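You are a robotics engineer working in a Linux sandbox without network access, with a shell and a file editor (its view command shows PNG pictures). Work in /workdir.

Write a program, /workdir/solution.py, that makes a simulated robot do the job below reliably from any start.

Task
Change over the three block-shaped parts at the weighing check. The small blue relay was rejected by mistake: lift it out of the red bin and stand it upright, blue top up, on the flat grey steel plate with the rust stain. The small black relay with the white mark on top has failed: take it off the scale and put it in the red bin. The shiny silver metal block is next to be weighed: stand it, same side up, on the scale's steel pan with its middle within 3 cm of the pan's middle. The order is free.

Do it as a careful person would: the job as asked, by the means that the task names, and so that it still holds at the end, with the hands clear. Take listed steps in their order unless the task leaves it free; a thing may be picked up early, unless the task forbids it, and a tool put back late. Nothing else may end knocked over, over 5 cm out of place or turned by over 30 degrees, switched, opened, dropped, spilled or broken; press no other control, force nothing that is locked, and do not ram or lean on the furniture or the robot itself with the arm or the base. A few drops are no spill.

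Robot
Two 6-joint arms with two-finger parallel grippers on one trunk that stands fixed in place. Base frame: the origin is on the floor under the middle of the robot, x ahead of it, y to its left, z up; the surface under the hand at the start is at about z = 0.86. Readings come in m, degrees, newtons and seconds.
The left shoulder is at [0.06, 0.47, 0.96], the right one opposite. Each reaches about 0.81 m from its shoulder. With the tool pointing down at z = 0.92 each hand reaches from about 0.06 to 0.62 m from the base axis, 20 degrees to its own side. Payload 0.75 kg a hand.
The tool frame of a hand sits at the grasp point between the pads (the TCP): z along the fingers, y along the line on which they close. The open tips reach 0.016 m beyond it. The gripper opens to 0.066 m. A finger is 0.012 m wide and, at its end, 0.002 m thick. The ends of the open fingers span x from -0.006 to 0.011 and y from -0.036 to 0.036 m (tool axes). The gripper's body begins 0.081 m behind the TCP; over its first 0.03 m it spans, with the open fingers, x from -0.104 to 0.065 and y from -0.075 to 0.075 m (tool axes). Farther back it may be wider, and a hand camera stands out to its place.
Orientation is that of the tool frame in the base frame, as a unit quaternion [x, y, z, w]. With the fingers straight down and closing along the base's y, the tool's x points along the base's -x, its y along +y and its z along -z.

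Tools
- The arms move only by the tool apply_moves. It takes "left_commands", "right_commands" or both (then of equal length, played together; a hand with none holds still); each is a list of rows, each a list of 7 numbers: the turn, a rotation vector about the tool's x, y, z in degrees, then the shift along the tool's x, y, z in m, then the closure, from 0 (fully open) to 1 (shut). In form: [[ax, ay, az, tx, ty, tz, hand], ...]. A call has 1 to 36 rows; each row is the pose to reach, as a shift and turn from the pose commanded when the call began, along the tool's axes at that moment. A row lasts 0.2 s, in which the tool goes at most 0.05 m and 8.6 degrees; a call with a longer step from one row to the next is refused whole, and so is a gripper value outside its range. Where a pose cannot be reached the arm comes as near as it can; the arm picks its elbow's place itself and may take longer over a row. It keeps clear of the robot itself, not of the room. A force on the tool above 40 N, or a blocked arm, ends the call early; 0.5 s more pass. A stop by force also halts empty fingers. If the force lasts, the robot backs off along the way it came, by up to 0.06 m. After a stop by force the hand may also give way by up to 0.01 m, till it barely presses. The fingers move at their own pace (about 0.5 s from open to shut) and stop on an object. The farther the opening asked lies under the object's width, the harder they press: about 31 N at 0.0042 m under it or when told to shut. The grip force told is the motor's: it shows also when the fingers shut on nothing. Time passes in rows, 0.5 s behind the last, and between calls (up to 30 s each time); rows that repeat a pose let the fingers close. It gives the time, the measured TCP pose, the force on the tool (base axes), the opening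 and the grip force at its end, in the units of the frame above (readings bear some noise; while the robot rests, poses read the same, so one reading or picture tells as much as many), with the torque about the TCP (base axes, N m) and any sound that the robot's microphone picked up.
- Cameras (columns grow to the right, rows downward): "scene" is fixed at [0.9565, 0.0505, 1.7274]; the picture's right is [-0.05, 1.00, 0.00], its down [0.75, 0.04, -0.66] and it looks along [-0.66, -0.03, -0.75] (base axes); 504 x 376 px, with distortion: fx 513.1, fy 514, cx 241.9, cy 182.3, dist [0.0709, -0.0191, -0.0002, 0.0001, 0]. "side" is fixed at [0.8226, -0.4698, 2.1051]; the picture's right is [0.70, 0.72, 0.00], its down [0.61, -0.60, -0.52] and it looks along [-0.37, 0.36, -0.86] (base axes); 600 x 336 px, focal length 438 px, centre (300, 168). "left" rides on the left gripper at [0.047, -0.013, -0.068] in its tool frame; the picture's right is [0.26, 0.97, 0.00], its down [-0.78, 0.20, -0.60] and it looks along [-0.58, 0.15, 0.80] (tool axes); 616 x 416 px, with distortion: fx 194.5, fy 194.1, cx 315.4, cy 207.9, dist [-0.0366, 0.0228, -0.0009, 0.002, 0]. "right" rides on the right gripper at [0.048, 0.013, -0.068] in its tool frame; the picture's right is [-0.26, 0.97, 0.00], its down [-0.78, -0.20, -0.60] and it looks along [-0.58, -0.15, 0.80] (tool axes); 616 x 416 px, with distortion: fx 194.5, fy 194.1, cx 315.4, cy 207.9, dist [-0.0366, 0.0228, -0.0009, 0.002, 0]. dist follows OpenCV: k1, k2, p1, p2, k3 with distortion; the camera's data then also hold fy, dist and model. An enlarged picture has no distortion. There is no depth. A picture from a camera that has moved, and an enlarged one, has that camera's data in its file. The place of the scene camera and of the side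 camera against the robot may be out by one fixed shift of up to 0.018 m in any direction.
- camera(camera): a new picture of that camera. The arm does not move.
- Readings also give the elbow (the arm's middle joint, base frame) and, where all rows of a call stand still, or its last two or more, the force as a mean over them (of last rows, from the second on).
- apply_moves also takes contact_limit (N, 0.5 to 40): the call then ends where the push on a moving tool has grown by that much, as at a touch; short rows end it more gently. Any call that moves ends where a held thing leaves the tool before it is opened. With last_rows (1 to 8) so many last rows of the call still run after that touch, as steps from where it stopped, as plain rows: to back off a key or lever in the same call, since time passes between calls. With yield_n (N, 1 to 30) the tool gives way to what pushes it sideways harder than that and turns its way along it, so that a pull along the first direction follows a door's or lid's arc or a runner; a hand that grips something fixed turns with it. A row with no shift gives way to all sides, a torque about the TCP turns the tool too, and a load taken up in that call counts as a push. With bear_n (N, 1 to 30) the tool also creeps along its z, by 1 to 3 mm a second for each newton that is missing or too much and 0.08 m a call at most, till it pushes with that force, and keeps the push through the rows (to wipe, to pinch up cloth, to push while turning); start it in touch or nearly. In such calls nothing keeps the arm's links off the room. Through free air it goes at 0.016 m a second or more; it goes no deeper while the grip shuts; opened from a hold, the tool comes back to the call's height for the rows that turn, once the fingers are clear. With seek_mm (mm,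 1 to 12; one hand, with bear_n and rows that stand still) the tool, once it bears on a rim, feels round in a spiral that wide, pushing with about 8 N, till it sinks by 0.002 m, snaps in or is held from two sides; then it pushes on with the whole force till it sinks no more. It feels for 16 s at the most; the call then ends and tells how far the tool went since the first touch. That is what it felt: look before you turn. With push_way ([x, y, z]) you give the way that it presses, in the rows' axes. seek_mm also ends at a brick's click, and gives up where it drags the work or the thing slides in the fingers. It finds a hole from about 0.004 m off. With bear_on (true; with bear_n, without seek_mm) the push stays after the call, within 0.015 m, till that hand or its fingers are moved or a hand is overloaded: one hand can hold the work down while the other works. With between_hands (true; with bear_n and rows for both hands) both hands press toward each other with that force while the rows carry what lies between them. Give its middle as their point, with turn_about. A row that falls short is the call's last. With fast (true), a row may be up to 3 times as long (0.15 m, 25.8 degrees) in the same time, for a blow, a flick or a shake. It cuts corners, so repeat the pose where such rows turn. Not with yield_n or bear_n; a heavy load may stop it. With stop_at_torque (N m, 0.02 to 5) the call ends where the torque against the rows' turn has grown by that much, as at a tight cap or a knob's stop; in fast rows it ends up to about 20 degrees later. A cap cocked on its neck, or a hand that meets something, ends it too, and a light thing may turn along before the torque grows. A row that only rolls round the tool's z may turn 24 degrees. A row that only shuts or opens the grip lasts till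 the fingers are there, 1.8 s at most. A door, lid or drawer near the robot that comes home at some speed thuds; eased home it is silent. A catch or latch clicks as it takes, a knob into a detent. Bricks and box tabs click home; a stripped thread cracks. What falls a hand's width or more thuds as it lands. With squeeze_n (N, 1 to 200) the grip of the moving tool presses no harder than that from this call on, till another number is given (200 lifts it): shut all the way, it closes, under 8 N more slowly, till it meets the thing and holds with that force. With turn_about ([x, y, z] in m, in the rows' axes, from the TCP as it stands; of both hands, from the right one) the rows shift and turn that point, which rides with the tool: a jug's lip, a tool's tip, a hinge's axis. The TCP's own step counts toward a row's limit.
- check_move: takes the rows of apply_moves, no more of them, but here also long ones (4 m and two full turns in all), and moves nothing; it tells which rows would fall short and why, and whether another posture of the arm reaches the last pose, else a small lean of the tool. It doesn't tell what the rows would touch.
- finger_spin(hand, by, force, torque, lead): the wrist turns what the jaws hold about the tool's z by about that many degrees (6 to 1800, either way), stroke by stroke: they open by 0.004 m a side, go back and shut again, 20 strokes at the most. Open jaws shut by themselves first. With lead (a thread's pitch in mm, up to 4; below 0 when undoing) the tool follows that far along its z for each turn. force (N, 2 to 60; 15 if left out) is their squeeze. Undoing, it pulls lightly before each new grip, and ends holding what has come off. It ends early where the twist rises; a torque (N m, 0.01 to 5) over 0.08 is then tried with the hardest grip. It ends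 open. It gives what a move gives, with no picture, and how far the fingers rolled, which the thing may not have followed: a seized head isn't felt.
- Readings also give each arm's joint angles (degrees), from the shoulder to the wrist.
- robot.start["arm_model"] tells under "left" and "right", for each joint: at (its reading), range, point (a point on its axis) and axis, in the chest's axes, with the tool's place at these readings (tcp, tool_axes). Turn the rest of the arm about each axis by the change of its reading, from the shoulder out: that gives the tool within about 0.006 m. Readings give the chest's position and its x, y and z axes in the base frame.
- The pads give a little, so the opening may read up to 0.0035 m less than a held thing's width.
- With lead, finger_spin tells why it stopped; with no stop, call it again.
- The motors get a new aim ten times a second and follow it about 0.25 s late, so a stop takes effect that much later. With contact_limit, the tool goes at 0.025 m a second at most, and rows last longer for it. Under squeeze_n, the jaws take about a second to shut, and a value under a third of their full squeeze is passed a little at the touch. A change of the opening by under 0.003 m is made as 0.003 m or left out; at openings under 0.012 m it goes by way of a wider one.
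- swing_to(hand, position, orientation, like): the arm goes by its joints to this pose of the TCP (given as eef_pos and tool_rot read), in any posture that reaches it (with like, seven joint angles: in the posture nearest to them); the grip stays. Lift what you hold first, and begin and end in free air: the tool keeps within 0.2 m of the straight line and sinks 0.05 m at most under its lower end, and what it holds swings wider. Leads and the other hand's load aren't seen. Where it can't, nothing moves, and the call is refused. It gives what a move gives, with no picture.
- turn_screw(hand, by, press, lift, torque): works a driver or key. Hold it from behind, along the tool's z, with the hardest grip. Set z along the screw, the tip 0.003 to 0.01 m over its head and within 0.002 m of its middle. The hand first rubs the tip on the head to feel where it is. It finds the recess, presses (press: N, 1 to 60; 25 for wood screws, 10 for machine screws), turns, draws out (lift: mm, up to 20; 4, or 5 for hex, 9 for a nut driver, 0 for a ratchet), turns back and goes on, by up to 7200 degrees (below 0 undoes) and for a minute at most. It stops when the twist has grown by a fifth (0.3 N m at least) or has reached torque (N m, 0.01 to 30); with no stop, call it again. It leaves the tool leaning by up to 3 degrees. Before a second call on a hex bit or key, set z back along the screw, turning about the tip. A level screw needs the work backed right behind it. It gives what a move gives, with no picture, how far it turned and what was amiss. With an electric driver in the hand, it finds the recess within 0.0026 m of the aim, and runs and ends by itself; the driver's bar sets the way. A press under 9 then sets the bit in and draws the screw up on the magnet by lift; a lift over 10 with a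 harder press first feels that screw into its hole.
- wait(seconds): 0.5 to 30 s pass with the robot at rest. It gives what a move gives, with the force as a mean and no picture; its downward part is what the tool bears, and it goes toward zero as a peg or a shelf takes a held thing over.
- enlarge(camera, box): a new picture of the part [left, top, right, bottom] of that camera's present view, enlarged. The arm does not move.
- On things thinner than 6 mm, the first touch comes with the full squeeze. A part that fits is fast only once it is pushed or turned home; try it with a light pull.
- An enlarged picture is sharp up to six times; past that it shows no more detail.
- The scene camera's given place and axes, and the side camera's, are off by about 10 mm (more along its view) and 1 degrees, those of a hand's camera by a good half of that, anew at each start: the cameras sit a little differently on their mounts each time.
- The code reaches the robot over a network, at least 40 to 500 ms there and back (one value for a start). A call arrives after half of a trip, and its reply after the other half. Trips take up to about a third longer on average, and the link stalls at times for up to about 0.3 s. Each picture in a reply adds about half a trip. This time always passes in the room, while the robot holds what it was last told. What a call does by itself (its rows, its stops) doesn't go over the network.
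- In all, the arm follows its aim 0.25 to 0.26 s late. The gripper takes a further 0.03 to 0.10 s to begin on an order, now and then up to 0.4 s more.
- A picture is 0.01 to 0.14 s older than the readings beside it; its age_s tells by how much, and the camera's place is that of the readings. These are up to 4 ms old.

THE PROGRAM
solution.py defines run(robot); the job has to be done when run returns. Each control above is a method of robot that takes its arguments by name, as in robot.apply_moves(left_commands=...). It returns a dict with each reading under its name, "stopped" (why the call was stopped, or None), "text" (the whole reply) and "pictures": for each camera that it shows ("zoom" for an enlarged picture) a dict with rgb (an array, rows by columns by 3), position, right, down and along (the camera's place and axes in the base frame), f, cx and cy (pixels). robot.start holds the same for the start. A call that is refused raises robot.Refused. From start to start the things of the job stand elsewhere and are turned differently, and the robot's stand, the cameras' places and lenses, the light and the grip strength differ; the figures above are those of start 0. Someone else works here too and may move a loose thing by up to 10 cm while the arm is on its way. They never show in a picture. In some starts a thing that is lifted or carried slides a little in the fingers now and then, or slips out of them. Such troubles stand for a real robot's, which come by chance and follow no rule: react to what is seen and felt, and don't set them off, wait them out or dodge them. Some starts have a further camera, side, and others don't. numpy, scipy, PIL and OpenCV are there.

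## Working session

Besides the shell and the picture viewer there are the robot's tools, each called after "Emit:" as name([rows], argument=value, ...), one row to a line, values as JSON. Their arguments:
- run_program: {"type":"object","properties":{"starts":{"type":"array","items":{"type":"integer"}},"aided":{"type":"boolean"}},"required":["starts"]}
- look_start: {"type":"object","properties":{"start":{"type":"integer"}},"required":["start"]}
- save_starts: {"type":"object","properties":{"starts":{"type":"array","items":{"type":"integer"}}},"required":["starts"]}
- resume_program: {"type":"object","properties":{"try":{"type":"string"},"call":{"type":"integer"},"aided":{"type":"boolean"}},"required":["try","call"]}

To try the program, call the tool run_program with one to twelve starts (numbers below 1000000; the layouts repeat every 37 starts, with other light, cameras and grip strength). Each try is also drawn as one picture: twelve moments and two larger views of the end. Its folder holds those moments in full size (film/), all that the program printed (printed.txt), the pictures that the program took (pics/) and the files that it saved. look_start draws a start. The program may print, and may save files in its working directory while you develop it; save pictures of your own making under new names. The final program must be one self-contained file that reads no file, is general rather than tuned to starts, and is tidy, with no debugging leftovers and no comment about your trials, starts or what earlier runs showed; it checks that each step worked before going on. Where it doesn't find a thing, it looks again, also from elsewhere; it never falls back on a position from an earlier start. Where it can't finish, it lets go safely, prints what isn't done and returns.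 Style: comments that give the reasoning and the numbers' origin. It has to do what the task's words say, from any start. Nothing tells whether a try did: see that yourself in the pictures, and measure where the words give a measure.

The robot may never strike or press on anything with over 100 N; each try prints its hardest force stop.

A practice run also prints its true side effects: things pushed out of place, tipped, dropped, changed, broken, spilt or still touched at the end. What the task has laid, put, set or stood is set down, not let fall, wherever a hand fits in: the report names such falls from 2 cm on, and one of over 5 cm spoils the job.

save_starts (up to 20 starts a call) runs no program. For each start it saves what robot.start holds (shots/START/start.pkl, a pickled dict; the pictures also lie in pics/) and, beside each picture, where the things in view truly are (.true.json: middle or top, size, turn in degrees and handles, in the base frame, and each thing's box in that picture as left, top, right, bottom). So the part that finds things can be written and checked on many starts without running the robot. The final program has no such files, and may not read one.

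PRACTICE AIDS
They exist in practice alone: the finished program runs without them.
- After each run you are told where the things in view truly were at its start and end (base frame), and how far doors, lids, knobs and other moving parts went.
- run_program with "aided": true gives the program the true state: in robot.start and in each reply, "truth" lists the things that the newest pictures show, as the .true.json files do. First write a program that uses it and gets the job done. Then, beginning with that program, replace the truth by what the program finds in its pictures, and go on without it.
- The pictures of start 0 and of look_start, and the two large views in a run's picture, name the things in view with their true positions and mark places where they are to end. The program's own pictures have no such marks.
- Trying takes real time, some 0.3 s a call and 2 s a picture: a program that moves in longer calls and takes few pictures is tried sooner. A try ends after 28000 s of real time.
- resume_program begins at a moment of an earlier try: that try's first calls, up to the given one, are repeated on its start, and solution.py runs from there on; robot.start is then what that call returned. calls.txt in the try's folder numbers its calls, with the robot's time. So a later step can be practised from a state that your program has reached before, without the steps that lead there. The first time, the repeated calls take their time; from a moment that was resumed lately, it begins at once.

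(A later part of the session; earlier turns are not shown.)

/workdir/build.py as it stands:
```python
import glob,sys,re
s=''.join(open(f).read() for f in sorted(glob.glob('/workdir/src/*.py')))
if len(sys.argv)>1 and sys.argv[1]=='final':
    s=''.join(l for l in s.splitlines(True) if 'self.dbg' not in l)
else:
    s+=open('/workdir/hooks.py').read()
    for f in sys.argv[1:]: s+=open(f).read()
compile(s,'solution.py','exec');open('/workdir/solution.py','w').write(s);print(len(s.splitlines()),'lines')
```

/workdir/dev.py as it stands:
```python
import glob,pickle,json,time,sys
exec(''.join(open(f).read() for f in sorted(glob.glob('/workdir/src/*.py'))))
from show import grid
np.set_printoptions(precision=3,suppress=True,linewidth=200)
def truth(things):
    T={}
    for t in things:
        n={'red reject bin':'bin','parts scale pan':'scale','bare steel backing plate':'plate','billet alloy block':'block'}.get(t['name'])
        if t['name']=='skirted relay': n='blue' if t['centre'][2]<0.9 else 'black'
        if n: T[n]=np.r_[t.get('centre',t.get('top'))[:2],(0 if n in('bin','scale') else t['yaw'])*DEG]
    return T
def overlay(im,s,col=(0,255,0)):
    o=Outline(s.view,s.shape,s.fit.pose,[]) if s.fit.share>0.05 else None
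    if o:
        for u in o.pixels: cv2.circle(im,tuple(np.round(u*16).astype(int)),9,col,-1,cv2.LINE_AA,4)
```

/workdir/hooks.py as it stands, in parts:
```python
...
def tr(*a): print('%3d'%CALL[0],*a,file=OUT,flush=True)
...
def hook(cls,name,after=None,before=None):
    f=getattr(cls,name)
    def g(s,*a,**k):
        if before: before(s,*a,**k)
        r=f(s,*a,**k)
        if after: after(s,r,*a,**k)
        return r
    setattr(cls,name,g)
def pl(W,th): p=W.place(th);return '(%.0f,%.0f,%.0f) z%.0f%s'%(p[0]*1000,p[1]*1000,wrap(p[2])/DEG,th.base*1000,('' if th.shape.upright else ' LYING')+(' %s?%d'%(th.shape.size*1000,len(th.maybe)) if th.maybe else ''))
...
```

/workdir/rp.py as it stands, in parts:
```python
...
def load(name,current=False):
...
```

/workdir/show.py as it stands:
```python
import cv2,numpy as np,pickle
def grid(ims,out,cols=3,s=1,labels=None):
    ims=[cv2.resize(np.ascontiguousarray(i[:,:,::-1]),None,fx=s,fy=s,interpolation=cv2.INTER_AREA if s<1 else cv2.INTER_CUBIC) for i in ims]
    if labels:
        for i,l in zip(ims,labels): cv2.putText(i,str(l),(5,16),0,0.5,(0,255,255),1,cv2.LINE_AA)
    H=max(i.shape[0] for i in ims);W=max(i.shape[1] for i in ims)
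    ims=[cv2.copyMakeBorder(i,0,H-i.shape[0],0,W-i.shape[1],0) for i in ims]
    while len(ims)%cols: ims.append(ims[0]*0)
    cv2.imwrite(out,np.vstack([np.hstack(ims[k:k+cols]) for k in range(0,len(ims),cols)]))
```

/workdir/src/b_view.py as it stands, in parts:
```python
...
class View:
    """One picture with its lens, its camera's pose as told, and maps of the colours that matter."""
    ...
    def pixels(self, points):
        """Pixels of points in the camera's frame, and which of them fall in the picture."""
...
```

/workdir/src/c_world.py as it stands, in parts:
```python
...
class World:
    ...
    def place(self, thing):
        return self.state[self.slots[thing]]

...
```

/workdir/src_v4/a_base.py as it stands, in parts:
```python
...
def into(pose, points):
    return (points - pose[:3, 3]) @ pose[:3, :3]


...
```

```bash
cd /workdir; python3 - <<'EOF'
import cv2,glob
from show import grid
fs=['v/m_027_start225_scene.png','v/m_027_start225_side.png','v/m_023_start43_scene.png','v/m_023_start43_side.png','v/m_027_start228_scene.png','v/m_024_start118_scene.png']
grid([cv2.imread(f)[...,::-1] for f in fs],'v/a.png',3,0.85)
EOF
rm v/m_*; cat noside.py; sed -e "s/^    fixed=\[\];.*/    fixed=[];_fv=G['Job'].fixed_views;G['Job'].fixed_views=lambda J:_fv(J)[:1]/" t26.py > t27.py;  export OMP_NUM_THREADS=1 OPENBLAS_NUM_THREADS=1; (timeout 560 python3 t27.py 0 > /tmp/a0 2>&1 &); timeout 560 python3 t27.py 1 > /tmp/a1 2>&1; sleep 5; cat /tmp/a0 /tmp/a1 | sort | grep -v Assert | cut -d' ' -f1,3- | sed 's/scale.*plate/plate/'
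```

```text
hook(World,'__init__',lambda W,r,*a:W.fixed_cameras.remove('side'))
015_41 bin  5 0.37/0.10 plate  6 0.44/ blue  5 0.20/ black  4 0.43/ block  4 0.19/-0.08
015_42 bin  8 0.26/ plate  8 0.77/ blue  6 0.26/ black  5 0.29/ block  7 0.20/
015_44 bin 10 0.29/ plate 13 0.58/ blue 10 0.23/ black  3 0.28/ block  8 0.17/-0.16
015_50 bin  4 0.42/ plate  3 0.63/ blue  4 0.23/ black  8 0.30/ block  3 0.12/-0.12
016_0 bin  1 0.31/ plate  5 0.83/ blue  1 0.29/ black  5 0.34/ block  3 0.24/-0.11
016_1 bin  6 0.28/ plate  8 0.55/ blue  6 0.18/ black  0 0.27/ block  6 0.27/-0.26
016_15 bin  6 0.28/ plate  8 0.55/ blue  6 0.18/ black  0 0.27/ block  6 0.27/-0.26
016_2 bin  1 0.22/0.04 plate  5 0.67/ blue  1 0.31/ black  4 0.41/ block  3 0.18/-0.09
017_40 bin  3 0.42/ plate  2 0.69/ blue  3 0.08/ black  9 0.23/ block  4 0.18/
017_46 bin  7 0.25/ plate  8 0.68/ blue  6 0.27/ black  6 0.33/ block  6 0.17/
017_47 bin  4 0.36/ plate  4 0.79/ blue  5 0.28/ black  7 0.36/ block  6 0.10/
017_48 bin  8 0.34/ plate  9 0.89/ blue  7 0.28/ black  7 0.37/ block  5 0.15/
018_74 bin  3 0.41/ plate  4 0.71/-0.49 blue  3 0.20/ black  4 0.27/ block  4 0.21/-0.16
018_76 bin  4 0.34/ plate  8 0.58/ blue  4 0.22/ black  7 0.45/ block  7 0.16/-0.06
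018_78 bin  1 0.36/ plate  2 0.70/ blue  1 0.24/ black  1 0.36/ block  1 0.17/
018_80 bin  9 0.33/ plate  7 0.58/ blue  9 0.27/ black  7 0.25/ block  6 0.17/-0.01
018_82 bin  6 0.31/ plate  8 0.40/ blue  6 0.25/ black  5 0.28/ block  8 0.22/
018_84 bin  4 0.30/0.04 plate  4 0.70/ blue  4 0.28/ black  7 0.36/ block  6 0.18/
019_75 bin  7 0.23/ plate  9 0.81/ blue  7 0.12/ black  7 0.27/ block  8 0.14/
019_77 bin  4 0.22/ plate  5 0.76/ blue  4 0.20/0.08 black  4 0.31/ block  5 0.22/
019_85 bin  4 0.36/0.02 plate  7 0.81/ blue  4 0.28/ black  4 0.33/ block  6 0.15/
019_87 bin  6 0.47/ plate  7 0.47/ blue  6 0.17/ black  8 0.46/ block  6 0.11/0.00
019_88 bin  7 0.33/ plate  3 0.63/ blue  6 0.26/ black  7 0.26/ block  6 0.14/
019_90 bin  3 0.26/ plate  4 0.41/ blue  2 0.25/ black  2 0.26/ block  1 0.10/-0.14
019_93 bin  7 0.36/ plate 12 0.61/ blue  7 0.15/ black  2 0.34/ block  4 0.25/
023_118 bin  5 0.19/0.00 plate  4 0.75/ blue  5 0.26/ black  5 0.25/ block  4 0.16/
023_40 bin  3 0.42/ plate  2 0.67/ blue  3 0.08/ black  9 0.23/ block  4 0.17/
023_43 bin  6 0.35/0.04 plate  8 0.82/ blue  6 0.27/ black  3 0.28/ block -- -9.00/-0.08
024_114 bin  5 0.33/ plate  5 0.96/ blue  6 0.31/ black  6 0.30/ block  6 0.19/
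024_118 bin  6 0.19/0.00 plate  4 0.75/ blue  5 0.27/ black  5 0.25/ block  4 0.16/
024_121 bin  9 0.34/ plate  9 0.48/ blue  8 0.23/ black  7 0.30/ block  9 0.26/-0.27
024_123 bin  3 0.27/ plate  3 0.80/ blue  3 0.23/ black  2 0.30/ block  4 0.11/
025_114 bin  6 0.33/ plate  5 0.98/ blue  6 0.31/ black  6 0.30/ block  7 0.17/0.02
025_121 bin  9 0.34/ plate  9 0.48/ blue  8 0.23/ black  7 0.28/ block  9 0.26/-0.26
026_114 bin  6 0.33/ plate  5 0.98/ blue  6 0.31/ black  6 0.30/ block  7 0.17/0.03
026_118 bin  5 0.19/0.00 plate  4 0.76/ blue  5 0.26/ black  5 0.25/ block  4 0.16/
026_43 bin  8 0.35/0.04 plate 13 0.82/ blue  8 0.27/ black  0 0.28/ block  5 0.06/-0.08
027_222 bin  3 0.37/ plate  5 0.82/ blue  2 0.26/ black  3 0.37/ block  2 0.26/
027_223 bin  9 0.42/ plate 13 0.55/ blue  8 0.11/ black  7 0.18/ block  4 0.18/
027_224 bin  5 0.42/ plate  4 0.61/ blue  5 0.23/ black  9 0.29/ block  4 0.15/
027_225 bin  8 0.29/ plate  9 0.92/-0.01 blue  7 0.18/ black  7 0.18/ block  5 0.11/-0.05
027_226 bin  4 0.37/ plate  6 0.64/ blue  4 0.26/ black  1 0.42/ block  5 0.20/0.02
027_227 bin  4 0.33/ plate  4 0.65/ blue  3 0.21/ black  3 0.28/ block  2 0.17/-0.08
027_228 bin  7 0.18/ plate  8 0.79/ blue  8 0.30/ black  7 0.24/ block  8 0.18/-0.14
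027_229 bin  6 0.35/ plate  8 0.70/ blue  7 0.28/ black  6 0.32/ block  6 0.20/
027_230 bin  6 0.32/ plate  6 0.51/ blue  6 0.24/ black  7 0.29/ block  8 0.21/
027_231 bin  4 0.28/ plate  8 0.75/ blue  4 0.27/ black  6 0.43/ block  5 0.26/
```

View /workdir/v/a.png

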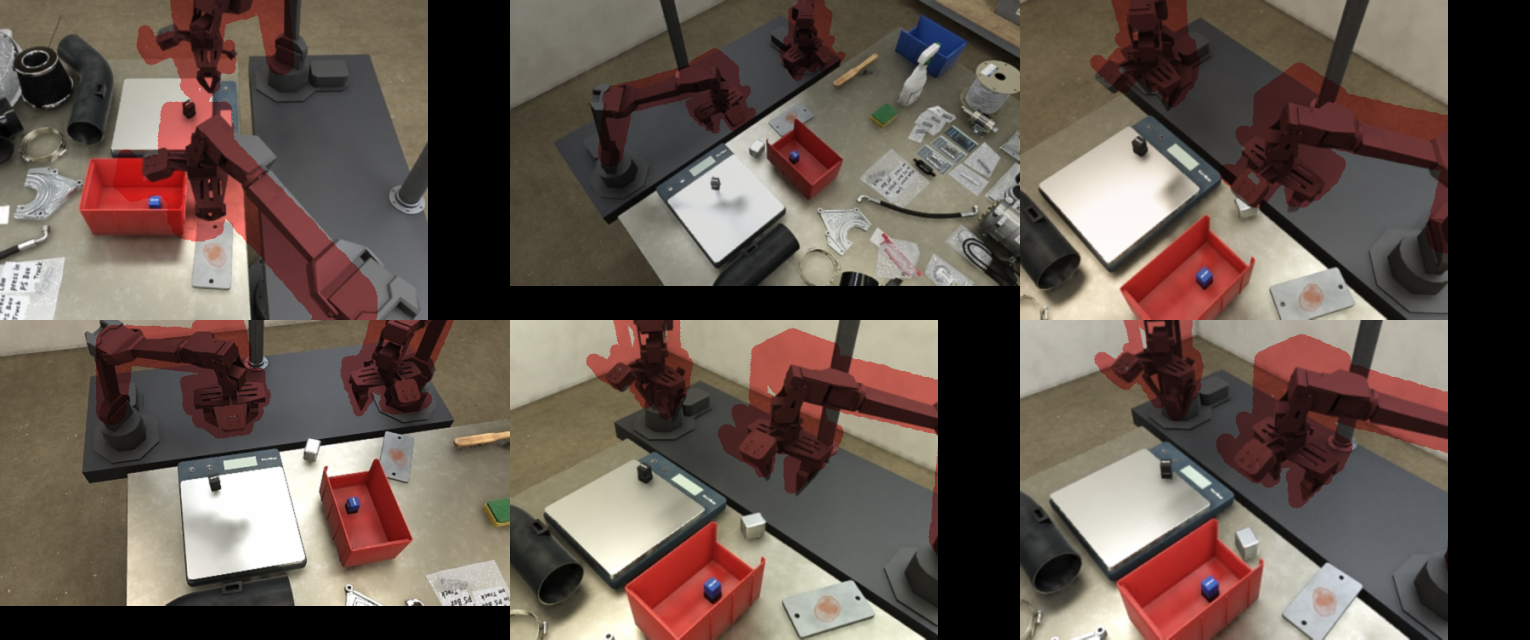

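```bash
cd /workdir; cat > inj6.py <<'EOF'

# ---- dev: the plate is not where it is believed to be
ONCE=[1]
def _sh(J,r,w):
    if ONCE:
        ONCE.clear();W=J.world;rng=np.random.default_rng(int(W.place(W.plate)[0]*1e5));a=rng.uniform(0.5,2.6);d=rng.uniform(0.04,0.1)
        W.state[W.slots[W.plate]]+=(d*np.cos(a)*0.4,d*np.sin(a),rng.uniform(-.4,.4));tr('SHIFTED',pl(W,W.plate))
hook(Job,'find',_sh)
EOF
python3 build.py inj6.py
```

```text
1847 lines
```

Emit:
run_program(starts=[224,225,232,233], aided=true)

```text
start 224: the program ran to its end; ended at 385 s after 250 calls; force stops 0; side effects: relay tipped; picture: runs/028_start224/film.png
truly, at the start (base frame, m): skirted relay middle [0.45, 0.15, 0.887], turned -90.0 degrees; bare steel backing plate middle [0.305, 0.296, 0.865], turned -172.0 degrees; skirted relay middle [0.37, -0.115, 0.933], turned -20.0 degrees; red reject bin middle [0.49, 0.15, 0.922], turned -90.0 degrees; billet alloy block middle [0.291, 0.073, 0.883], turned -92.0 degrees; parts scale pan top [0.445, -0.16, 0.91], turned -180.0 degrees; scale tare key middle [0.265, -0.27, 0.894], slid to -0.0 (shut 0.0, open 0.002); scale power key middle [0.265, -0.22, 0.894], slid to -0.0 (shut 0.0, open 0.002); parts scale middle [0.41, -0.16, 0.885], turned -180.0 degrees
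truly, at the end (base frame, m): skirted relay middle [0.313, 0.227, 0.883], turned 73.0 degrees; bare steel backing plate middle [0.305, 0.296, 0.865], turned -172.0 degrees; skirted relay middle [0.462, 0.146, 0.887], turned -89.0 degrees; red reject bin middle [0.49, 0.15, 0.922], turned -90.0 degrees; billet alloy block middle [0.443, -0.159, 0.933], turned -105.0 degrees; parts scale pan top [0.445, -0.16, 0.91], turned -180.0 degrees; scale power key middle [0.265, -0.22, 0.894], slid to -0.0 (shut 0.0, open 0.002); parts scale middle [0.41, -0.16, 0.885], turned -180.0 degrees; scale tare key middle [0.265, -0.27, 0.894], slid to -0.0 (shut 0.0, open 0.002); intake tube middle [0.716, -0.281, 0.911], turned -90.0 degrees
truly, parts that move: scale tare key slides from 0 (shut) to 2 (open) mm: -0 at the start, -0 to -0 on the way, -0 at the end; scale power key slides from 0 (shut) to 2 (open) mm: -0 at the start, -0 to -0 on the way, -0 at the end; degreaser spray bottle trigger turns from 0 (shut) to 20 (open) degrees: -0 at the start, -0 to -0 on the way, -0 at the end
the blue relay has slipped out; trying again
the left arm was stopped: stopped in row 1 (left hand): the held thing left the tool; the commanded pose is now the measured one; trying again
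the silver block is not as planned for; trying again
the silver block is not as planned for; trying again
the blue relay has slipped out; trying again
Not done: the blue relay is not in its place.

start 225: the program ran to its end; ended at 220 s after 157 calls; force stops 0; side effects: none; picture: runs/028_start225/film.png
truly, at the start (base frame, m): skirted relay middle [0.45, 0.05, 0.887], turned -90.0 degrees; bare steel backing plate middle [0.302, 0.173, 0.865], turned 86.0 degrees; skirted relay middle [0.373, -0.246, 0.933], turned -49.0 degrees; red reject bin middle [0.49, 0.05, 0.922], turned -90.0 degrees; billet alloy block middle [0.33, -0.029, 0.883], turned -164.0 degrees; parts scale pan top [0.445, -0.26, 0.91], turned 180.0 degrees; wire brush middle [0.3, 0.55, 0.88], turned -90.0 degrees; scale power key middle [0.265, -0.32, 0.894], slid to -0.0 (shut 0.0, open 0.002); parts scale middle [0.41, -0.26, 0.885], turned 180.0 degrees; scale tare key middle [0.265, -0.37, 0.894], slid to -0.0 (shut 0.0, open 0.002); degreaser spray bottle middle [0.535, 0.62, 0.995], turned -90.0 degrees; sponge middle [0.535, 0.46, 0.876]
truly, at the end (base frame, m): skirted relay middle [0.296, 0.211, 0.893], turned -121.0 degrees; bare steel backing plate middle [0.302, 0.173, 0.865], turned 86.0 degrees; skirted relay middle [0.46, 0.043, 0.887], turned -178.0 degrees; red reject bin middle [0.49, 0.05, 0.922], turned -90.0 degrees; billet alloy block middle [0.445, -0.259, 0.933], turned 166.0 degrees; parts scale pan top [0.445, -0.26, 0.91], turned 180.0 degrees; parts scale middle [0.41, -0.26, 0.885], turned 180.0 degrees; scale power key middle [0.265, -0.32, 0.894], slid to -0.0 (shut 0.0, open 0.002); scale tare key middle [0.265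, -0.37, 0.894], slid to -0.0 (shut 0.0, open 0.002); wire brush middle [0.3, 0.55, 0.88], turned -90.0 degrees; sponge middle [0.535, 0.46, 0.876]
truly, parts that move: scale power key slides from 0 (shut) to 2 (open) mm: -0 at the start, -0 to -0 on the way, -0 at the end; scale tare key slides from 0 (shut) to 2 (open) mm: -0 at the start, -0 to -0 on the way, -0 at the end

start 232: the program ran to its end; ended at 342 s after 226 calls; force stops 0; side effects: none; picture: runs/028_start232/film.png
truly, at the start (base frame, m): skirted relay middle [0.45, 0.15, 0.887], turned -90.0 degrees; bare steel backing plate middle [0.325, 0.29, 0.865], turned 2.0 degrees; skirted relay middle [0.409, -0.169, 0.933], turned -37.0 degrees; red reject bin middle [0.49, 0.15, 0.922], turned -90.0 degrees; billet alloy block middle [0.264, 0.113, 0.883], turned -75.0 degrees; parts scale pan top [0.445, -0.16, 0.91], turned -180.0 degrees; scale tare key middle [0.265, -0.27, 0.894], slid to -0.0 (shut 0.0, open 0.002); scale power key middle [0.265, -0.22, 0.894], slid to -0.0 (shut 0.0, open 0.002); parts scale middle [0.41, -0.16, 0.885], turned -180.0 degrees
truly, at the end (base frame, m): skirted relay middle [0.322, 0.286, 0.893], turned -103.0 degrees; bare steel backing plate middle [0.325, 0.29, 0.865], turned 2.0 degrees; skirted relay middle [0.46, 0.157, 0.887], turned 0.0 degrees; red reject bin middle [0.49, 0.15, 0.922], turned -90.0 degrees; billet alloy block middle [0.444, -0.158, 0.933], turned -58.0 degrees; parts scale pan top [0.445, -0.16, 0.91], turned -180.0 degrees; scale power key middle [0.265, -0.22, 0.894], slid to -0.0 (shut 0.0, open 0.002); parts scale middle [0.41, -0.16, 0.885], turned -180.0 degrees; scale tare key middle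 [0.265, -0.27, 0.894], slid to -0.0 (shut 0.0, open 0.002); intake tube middle [0.716, -0.281, 0.911], turned -90.0 degrees
truly, parts that move: scale tare key slides from 0 (shut) to 2 (open) mm: -0 at the start, -0 to -0 on the way, -0 at the end; scale power key slides from 0 (shut) to 2 (open) mm: -0 at the start, -0 to -0 on the way, -0 at the end; degreaser spray bottle trigger turns from 0 (shut) to 20 (open) degrees: -0 at the start, -0 to -0 on the way, -0 at the end
the place for the blue relay is not as planned for; trying again
the silver block is not where it was; trying again

start 233: the program ran to its end; ended at 204 s after 149 calls; force stops 0; side effects: none; picture: runs/028_start233/film.png
truly, at the start (base frame, m): skirted relay middle [0.45, 0.15, 0.887], turned -90.0 degrees; bare steel backing plate middle [0.334, 0.344, 0.865], turned 137.0 degrees; skirted relay middle [0.376, -0.222, 0.933], turned -129.0 degrees; red reject bin middle [0.49, 0.15, 0.922], turned -90.0 degrees; billet alloy block middle [0.322, 0.162, 0.883], turned -136.0 degrees; parts scale pan top [0.445, -0.16, 0.91], turned -180.0 degrees; scale tare key middle [0.265, -0.27, 0.894], slid to -0.0 (shut 0.0, open 0.002); scale power key middle [0.265, -0.22, 0.894], slid to -0.0 (shut 0.0, open 0.002); parts scale middle [0.41, -0.16, 0.885], turned -180.0 degrees
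truly, at the end (base frame, m): skirted relay middle [0.33, 0.344, 0.893], turned -105.0 degrees; bare steel backing plate middle [0.334, 0.344, 0.865], turned 137.0 degrees; skirted relay middle [0.461, 0.15, 0.887], turned -89.0 degrees; red reject bin middle [0.49, 0.15, 0.922], turned -90.0 degrees; billet alloy block middle [0.448, -0.16, 0.933], turned -150.0 degrees; parts scale pan top [0.445, -0.16, 0.91], turned 180.0 degrees; scale power key middle [0.265, -0.22, 0.894], slid to -0.0 (shut 0.0, open 0.002); scale tare key middle [0.265, -0.27, 0.894], slid to -0.0 (shut 0.0, open 0.002); parts scale middle [0.41, -0.16, 0.885], turned 180.0 degrees
truly, parts that move: scale tare key slides from 0 (shut) to 2 (open) mm: -0 at the start, -0 to -0 on the way, -0 at the end; scale power key slides from 0 (shut) to 2 (open) mm: -0 at the start, -0 to -0 on the way, -0 at the end; degreaser spray bottle trigger turns from 0 (shut) to 20 (open) degrees: -0 at the start, -0 to -0 on the way, -0 at the end
the place for the blue relay is not as planned for; trying again
```

```bash
cd /workdir; sed -n '15,200p' runs/028_start224/trace.txt | cut -c1-260; echo; sed -n '15,30p' runs/028_start225/trace.txt | cut -c1-160; grep -h "RECONS\|SHIFT" runs/028_start23*/trace.txt;  grep -h "RECONS" runs/028_start225/trace.txt
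```

```text
  8  locate silver block True (295,70,-92) z860 [(0.18, (30, 7)), (0.18, (28, 7)), (0.18, (30, 7)), (-0.05, (25, 5)), (-0.07, (62, -4)), (-0.19, (27, 1))]
  8 SHIFTED (305,342,-2) z860
  8 TAKE blue relay left (454,148,-0) z864 w27 tilt5 h33 yaw-90 cost[3.7, 103.5, 4.4]
 16   refresh blue relay left True m0.84 c0.99 s1.00 (453,150,0) z864
 20   refresh blue relay left True m0.85 c0.92 s1.00 (452,150,0) z864
 22   fingers 0 -> 27.1 20.1
 22 DELIVER blue relay left (array([303., 344., 870.]), -75, np.float64(0.0))
 24 STOPPED stopped in row 2 (left hand): the held thing left the tool; the commanded pose is now the measured one | time_s: 36.1 left_eef_pos: [0.4528, 0.1446, 0.9428] left_tool_rot: [0.712, 0.7, 0.036, -0.032] left_wrist_force: [-0.8, 1.0, 0.2] left_wrist_to
 24 MISHAP the blue relay has slipped out
 25 STOPPED stopped in row 1 (left hand): the held thing left the tool; the commanded pose is now the measured one | time_s: 36.9 left_eef_pos: [0.453, 0.1444, 0.9465] left_tool_rot: [0.712, 0.701, 0.036, -0.032] left_wrist_force: [2.1, -2.8, 1.9] left_wrist_t
 25 MISHAP the left arm was stopped: stopped in row 1 (left hand): the held thing left the tool; the commanded pose is now the measured one
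 25 FIND ['blue relay']
 35   refresh steel plate left False m0.20 c1.00 s1.00 (304,344,-2) z860
 37   afresh steel plate scene 0.68 (307,294,9) z860
 37  locate steel plate True (309,296,8) z860 [(1.09, (31, 30)), (1.09, (31, 30)), (1.09, (31, 28))]
 37  RECONSIDER steel plate [0.32, 0.3, 0.48] (309,296,8) z860
 38   afresh blue relay left 0.92 (454,134,-92) z864 LYING
 38  locate blue relay True (452,133,-93) z864 LYING [(0.28, (45, 13)), (0.27, (45, 13)), (0.26, (45, 13)), (-0.52, (37, 12))]
 38 TAKE silver block right (294,72,-92) z860 w42 tilt30 h26 yaw178 cost[16.0, 103.5, 4.7]
 48   afresh silver block right 0.57 (351,44,-89) z860
 48   refresh silver block right True m0.16 c0.99 s1.00 (351,44,-89) z860
 48 MISHAP the silver block is not as planned for
 48 TAKE silver block right (351,44,-89) z860 w42 tilt-20 h34 yaw1 cost[15.0, 103.5, 6.7]
 58   afresh silver block right 0.58 (389,25,-92) z860
 58   refresh silver block right True m0.38 c0.99 s1.00 (389,25,-92) z860
 58 MISHAP the silver block is not as planned for
 58 TAKE silver block right (389,25,-92) z860 w54 tilt-20 h34 yaw88 cost[15.0, 103.5, 9.0]
 67   refresh silver block right True m0.69 c0.99 s1.00 (386,24,-89) z860
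 72   refresh silver block right True m0.67 c0.44 s0.69 (386,24,-89) z860
 74   fingers 0 -> 54.1 20.4
 74   GAUGE True 0.0541 [42. 54. 46.] 0 [0. 0. 1.]
 74 DELIVER silver block right (array([ 445., -165.,  910.]), 75, np.float64(2.3))
 86   touch [12.7, 0.2] dz 1.3 Fz [4.6, 14.0, 16.0]
 90   refresh silver block right True m0.68 c1.00 s1.00 (446,-164,-103) z910
 90 TAKE blue relay left (449,130,-93) z864 LYING w27 tilt-10 h24 yaw-93 cost[14.8, 103.3]
 99    settle n0 [ 0.9  1.  -4.9] [ 0.1  0.5 -0.6] lag [ 0.3  0.9 -6.2]
102  RECONSIDER scale [-0.0, 0.53, 0.57] (445,-165,-0) z860
102   afresh blue relay left 0.91 (448,129,-93) z864 LYING
102  locate blue relay True (448,129,-93) z864 LYING [(0.34, (45, 13)), (0.02, (45, 13))]
102   refresh blue relay left True m0.91 c1.00 s1.00 (448,129,-93) z864 LYING
106   refresh blue relay left True m0.84 c1.00 s1.00 (448,126,-93) z864 LYING
107   fingers 0 -> 26.2 20.0
107 DELIVER blue relay left (array([290., 180., 860.]), -120, np.float64(7.5))
119   touch [16.8, -0.0] dz -2.0 Fz [6.0, 6.7, 7.5]
123   refresh blue relay left True m0.93 c1.00 s1.00 (292,181,-119) z860 LYING
123 TAKE blue relay left (292,181,-119) z860 LYING w27 tilt40 h21 yaw-119 cost[3.9, 5.6]
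133   refresh blue relay left True m0.90 c1.00 s1.00 (290,180,-119) z860 LYING
137   refresh blue relay left True m0.79 c1.00 s1.00 (290,180,-119) z860 LYING
138   fingers 0 -> 27.1 20.2
138 DELIVER blue relay left (array([305., 292., 870.]), -90, np.float64(0.5))
141 STOPPED stopped in row 8 (left hand): the held thing left the tool; the commanded pose is now the measured one | time_s: 196.5 left_eef_pos: [0.3009, 0.235, 0.9354] left_tool_rot: [0.807, 0.58, 0.085, 0.072] left_wrist_force: [1.6, 0.4, -0.1] left_wrist_to
141 MISHAP the blue relay has slipped out
144 FIND ['blue relay']
152  locate blue relay False (294,195,-116) z860 LYING []
152 FIND ['blue relay']
158  locate blue relay False (294,195,-116) z860 LYING []
158 FIND ['blue relay']
164  locate blue relay False (294,195,-116) z860 LYING []
164 FIND ['blue relay']
170  locate blue relay False (294,195,-116) z860 LYING []
170 FIND ['blue relay']
178  locate blue relay False (294,195,-116) z860 LYING [(-0.28, (36, -11)), (-0.28, (36, -12)), (-0.54, (36, -11))]
178 TAKE black relay right (371,-120,-23) z910 w27 tilt-10 h27 yaw-23 cost[5.5]
186   refresh black relay right True m0.85 c0.91 s1.00 (371,-120,-22) z910
190   refresh black relay right True m0.72 c0.81 s0.89 (371,-120,-22) z910
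191   fingers 0 -> 27.1 20.1
191 DELIVER black relay right (array([314.,  30., 860.]), 90, np.float64(5.8))
203   touch [14.7, -0.0] dz 0.5 Fz [5.6, 15.5, 13.7]
207   refresh black relay right True m0.92 c0.96 s1.00 (315,31,90) z860
207 TAKE black relay left (315,31,90) z860 w27 tilt5 h27 yaw-90 cost[2.4]
219   refresh black relay left True m0.77 c0.92 s1.00 (314,32,90) z860
223   refresh black relay left True m0.64 c0.93 s0.97 (314,32,90) z860
224   fingers 0 -> 27.1 19.7
224 DELIVER black relay left (array([460., 147., 864.]), 90, np.float64(0.9))
237   touch [15.8, 0.1] dz -0.8 Fz [6.6, 7.0, 9.8]
241   refresh black relay left True m0.92 c1.00 s1.00 (461,146,-89) z864
250 CONFIRM True [np.float64(0.04), np.float64(-0.03), np.float64(0.04), np.float64(0.07)]
250 END cpu 90 sim 384.1 red b(490,147,0) z860 scale(445,-163,0) z860 steel(306,293,8) z860 blue (294,195,-116) z860 LYING black(461,145,-89) z864 silve(445,-163,-103) z910
250 offsets [ 0.3 -0.5  0.1 -1.9 -0.4 -0.6] [ 0.9 -0.1 -0.1 -3.7  0.1  4.7]

  8  locate silver block True (335,-35,15) z860 [(0.16, (33, -3)), (0.15, (33, -3)), (0.15, (34, -4)), (-0.07, (26, -42)), (-0.1, (67, 22)), (-0.12, (67, -3))]
  8 SHIFTED (300,207,66) z860
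  8 TAKE blue relay left (454,45,5) z864 w27 tilt5 h33 yaw95 cost[7.7, 104.7, 7.8]
 16   refresh blue relay left True m0.84 c0.97 s1.00 (454,43,2) z864
 21   refresh blue relay left True m0.80 c0.87 s0.98 (453,44,1) z864
 24   fingers 0 -> 27.2 28.7
 24 DELIVER blue relay left (array([300., 206., 870.]), 60, np.float64(0.2))
 34  locate steel plate False (300,206,66) z860 [(0.41, (31, 16))]
 34  RECONSIDER steel plate [-0.12, -0.04, -0.14] (300,206,66) z860
 37   touch [14.0, 0.1] dz 0.8 Fz [7.2, 6.5, 7.0]
 41   refresh steel plate left False m0.10 c1.00 s0.95 (300,206,66) z860
 43  locate steel plate False (300,206,66) z860 [(0.43, (30, 16))]
 43  RECONSIDER steel plate [-0.25, -0.08, -0.13] (300,206,66) z860
 43   refresh blue relay left True m0.79 c0.97 s1.00 (300,205,-31) z870
 43 TAKE silver block right (336,-36,16) z860 w54 tilt-20 h28 yaw16 cost[16.9, 7.8]
 54   refresh silver block right True m0.69 c1.00 s1.00 (336,-33,15) z860
  8 SHIFTED (343,336,13) z860
 32  RECONSIDER steel plate [0.31, 0.04, 0.4] (322,291,2) z860
  8 SHIFTED (350,422,-24) z860
 33  RECONSIDER steel plate [0.41, 0.2, 0.25] (335,342,-44) z860
 34  RECONSIDER steel plate [-0.12, -0.04, -0.14] (300,206,66) z860
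 43  RECONSIDER steel plate [-0.25, -0.08, -0.13] (300,206,66) z860
 90  RECONSIDER steel plate [-0.09, -0.0, -0.12] (302,210,66) z860
110  RECONSIDER steel plate [-0.16, -0.0, -0.13] (302,210,66) z860
156  RECONSIDER steel plate [0.17, 0.51, 0.2] (309,169,87) z860
```

View /workdir/runs/028_start224/film.png

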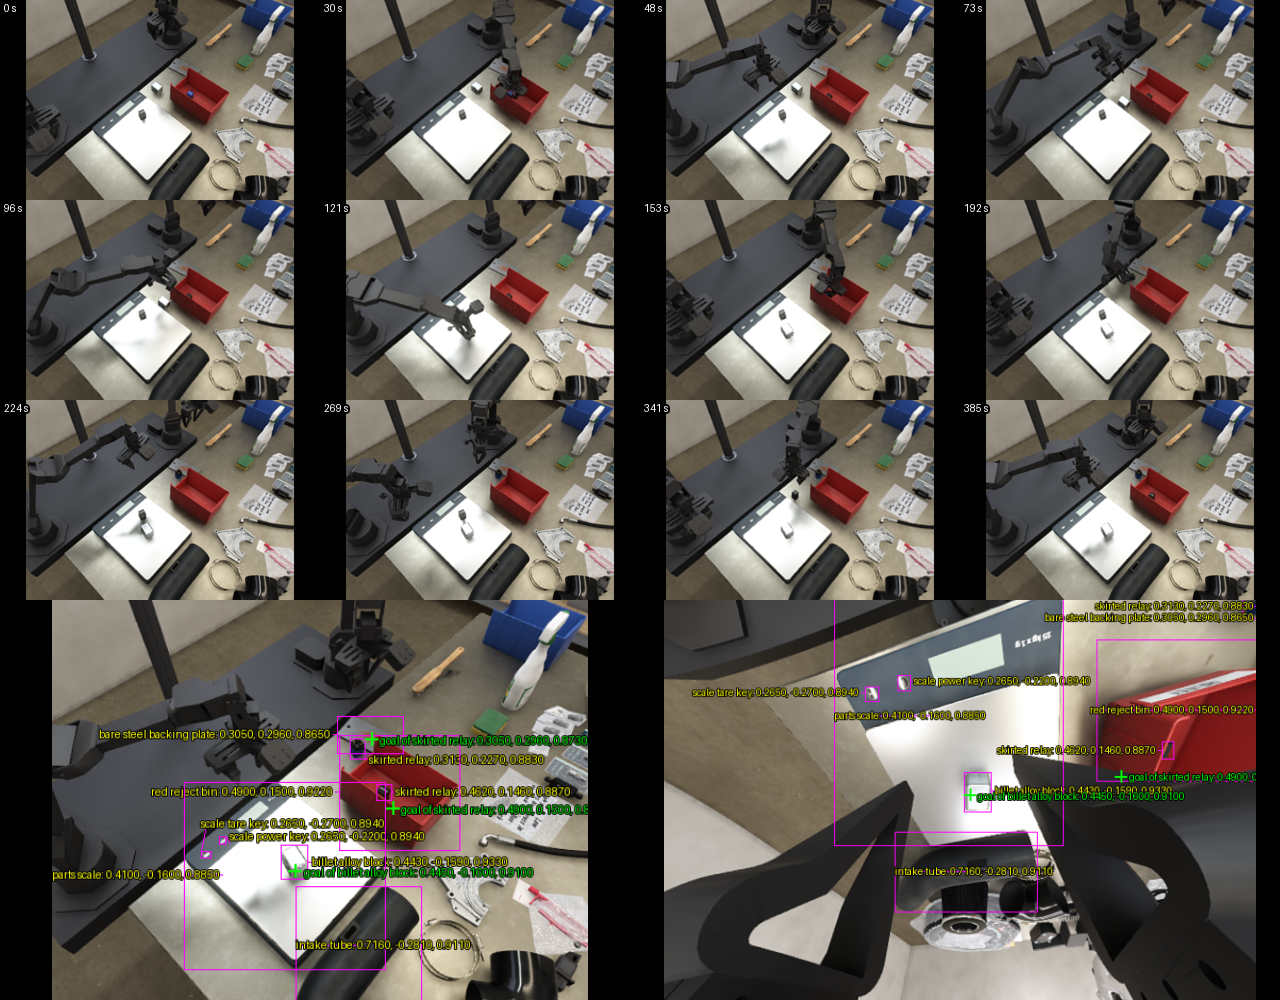

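```bash
cd /workdir; ls runs/028_start224 runs/028_start224/pics | head -40 | tr '\n' ' '; python3 - <<'EOF'
import pickle,cv2,numpy as np
from show import grid
S,LOG,OV=pickle.load(open('runs/028_start224/log.pkl','rb'));ims=[];lab=[]
for c,n,k,r,p in LOG:
    if n=='camera' and 144<c<250:
        t=r.get('truth') or [];t=t['things'] if isinstance(t,dict) else t
        for x in t:
            if x['name']=='skirted relay' and x['centre'][1]>0.2:
                if not ims: print(x)
                im=cv2.imdecode(list(p.values())[0]['rgb'],1)
                b=x.get('box') or list(x.get('boxes',{}).values())[0]
                if isinstance(b,dict): b=b.get(k['camera'])
                if b is None: continue
                u,v=int((b[0]+b[2])/2),int((b[1]+b[3])/2);im=cv2.copyMakeBorder(im,40,40,40,40,0)
                ims.append(im[v:v+80,u:u+80]);lab.append('%d %s'%(c,k['camera']))
grid(ims[:24],'v/a.png',6,3,lab[:24])
EOF
```

```text
runs/028_start224: calls.txt film film.png log.pkl pics printed.txt solution.py trace.txt  runs/028_start224/pics: 000_left.json 000_left.png 000_right.json 000_right.png 000_scene.json 000_scene.png 000_side.json 000_side.png 003_scene.json 003_scene.png 004_side.json 004_side.png 005_zoom.json 005_zoom.png 006_left.json 006_left.png 007_zoom.json 007_zoom.png 008_right.json 008_right.png 018_left.json 018_left.png 023_left.json 023_left.png 038_scene.json 038_scene.png 039_side.json 039_side.png 040_left.json {'name': 'skirted relay', 'centre': [0.313, 0.227, 0.883], 'size': [0.028, 0.028, 0.046], 'yaw': 73.0, 'tilt': 180, 'foot_top_z': [0.86, 0.906]}Traceback (most recent call last):
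  File "<stdin>", line 11, in <module>
IndexError: list index out of range
```

View /workdir/v/a.png

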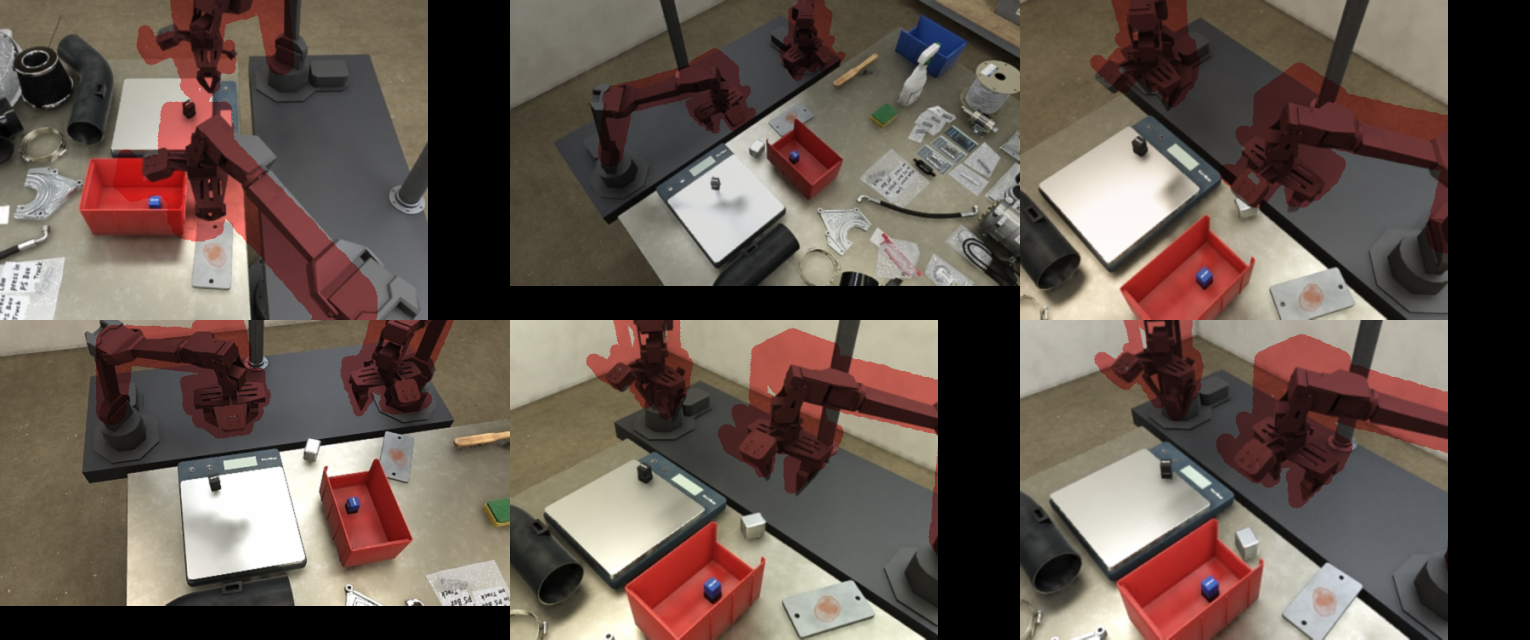

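```bash
cd /workdir; cat > t28.py <<'EOF'
from dev import *
S,LOG,OV=pickle.load(open('runs/028_start224/log.pkl','rb'));ims=[];lab=[]
for c,n,k,r,p in LOG:
    if n=='camera' and 144<c<250:
        pic=dict(list(p.values())[0]);pic['rgb']=cv2.imdecode(pic['rgb'],1);v=View(k['camera'],pic)
        px,ok=v.pixels(into(v.told,np.array([[0.313,0.227,0.883]])))
        if ok[0]:
            u,w=px[0].astype(int);im=cv2.copyMakeBorder(pic['rgb'],45,45,45,45,0)
            ims.append(im[w:w+90,u:u+90]);lab.append('%d %s'%(c,k['camera']))
grid(ims[:18],'v/a.png',6,2.8,lab[:18])
EOF
python3 t28.py
```

```text
(no output)
```

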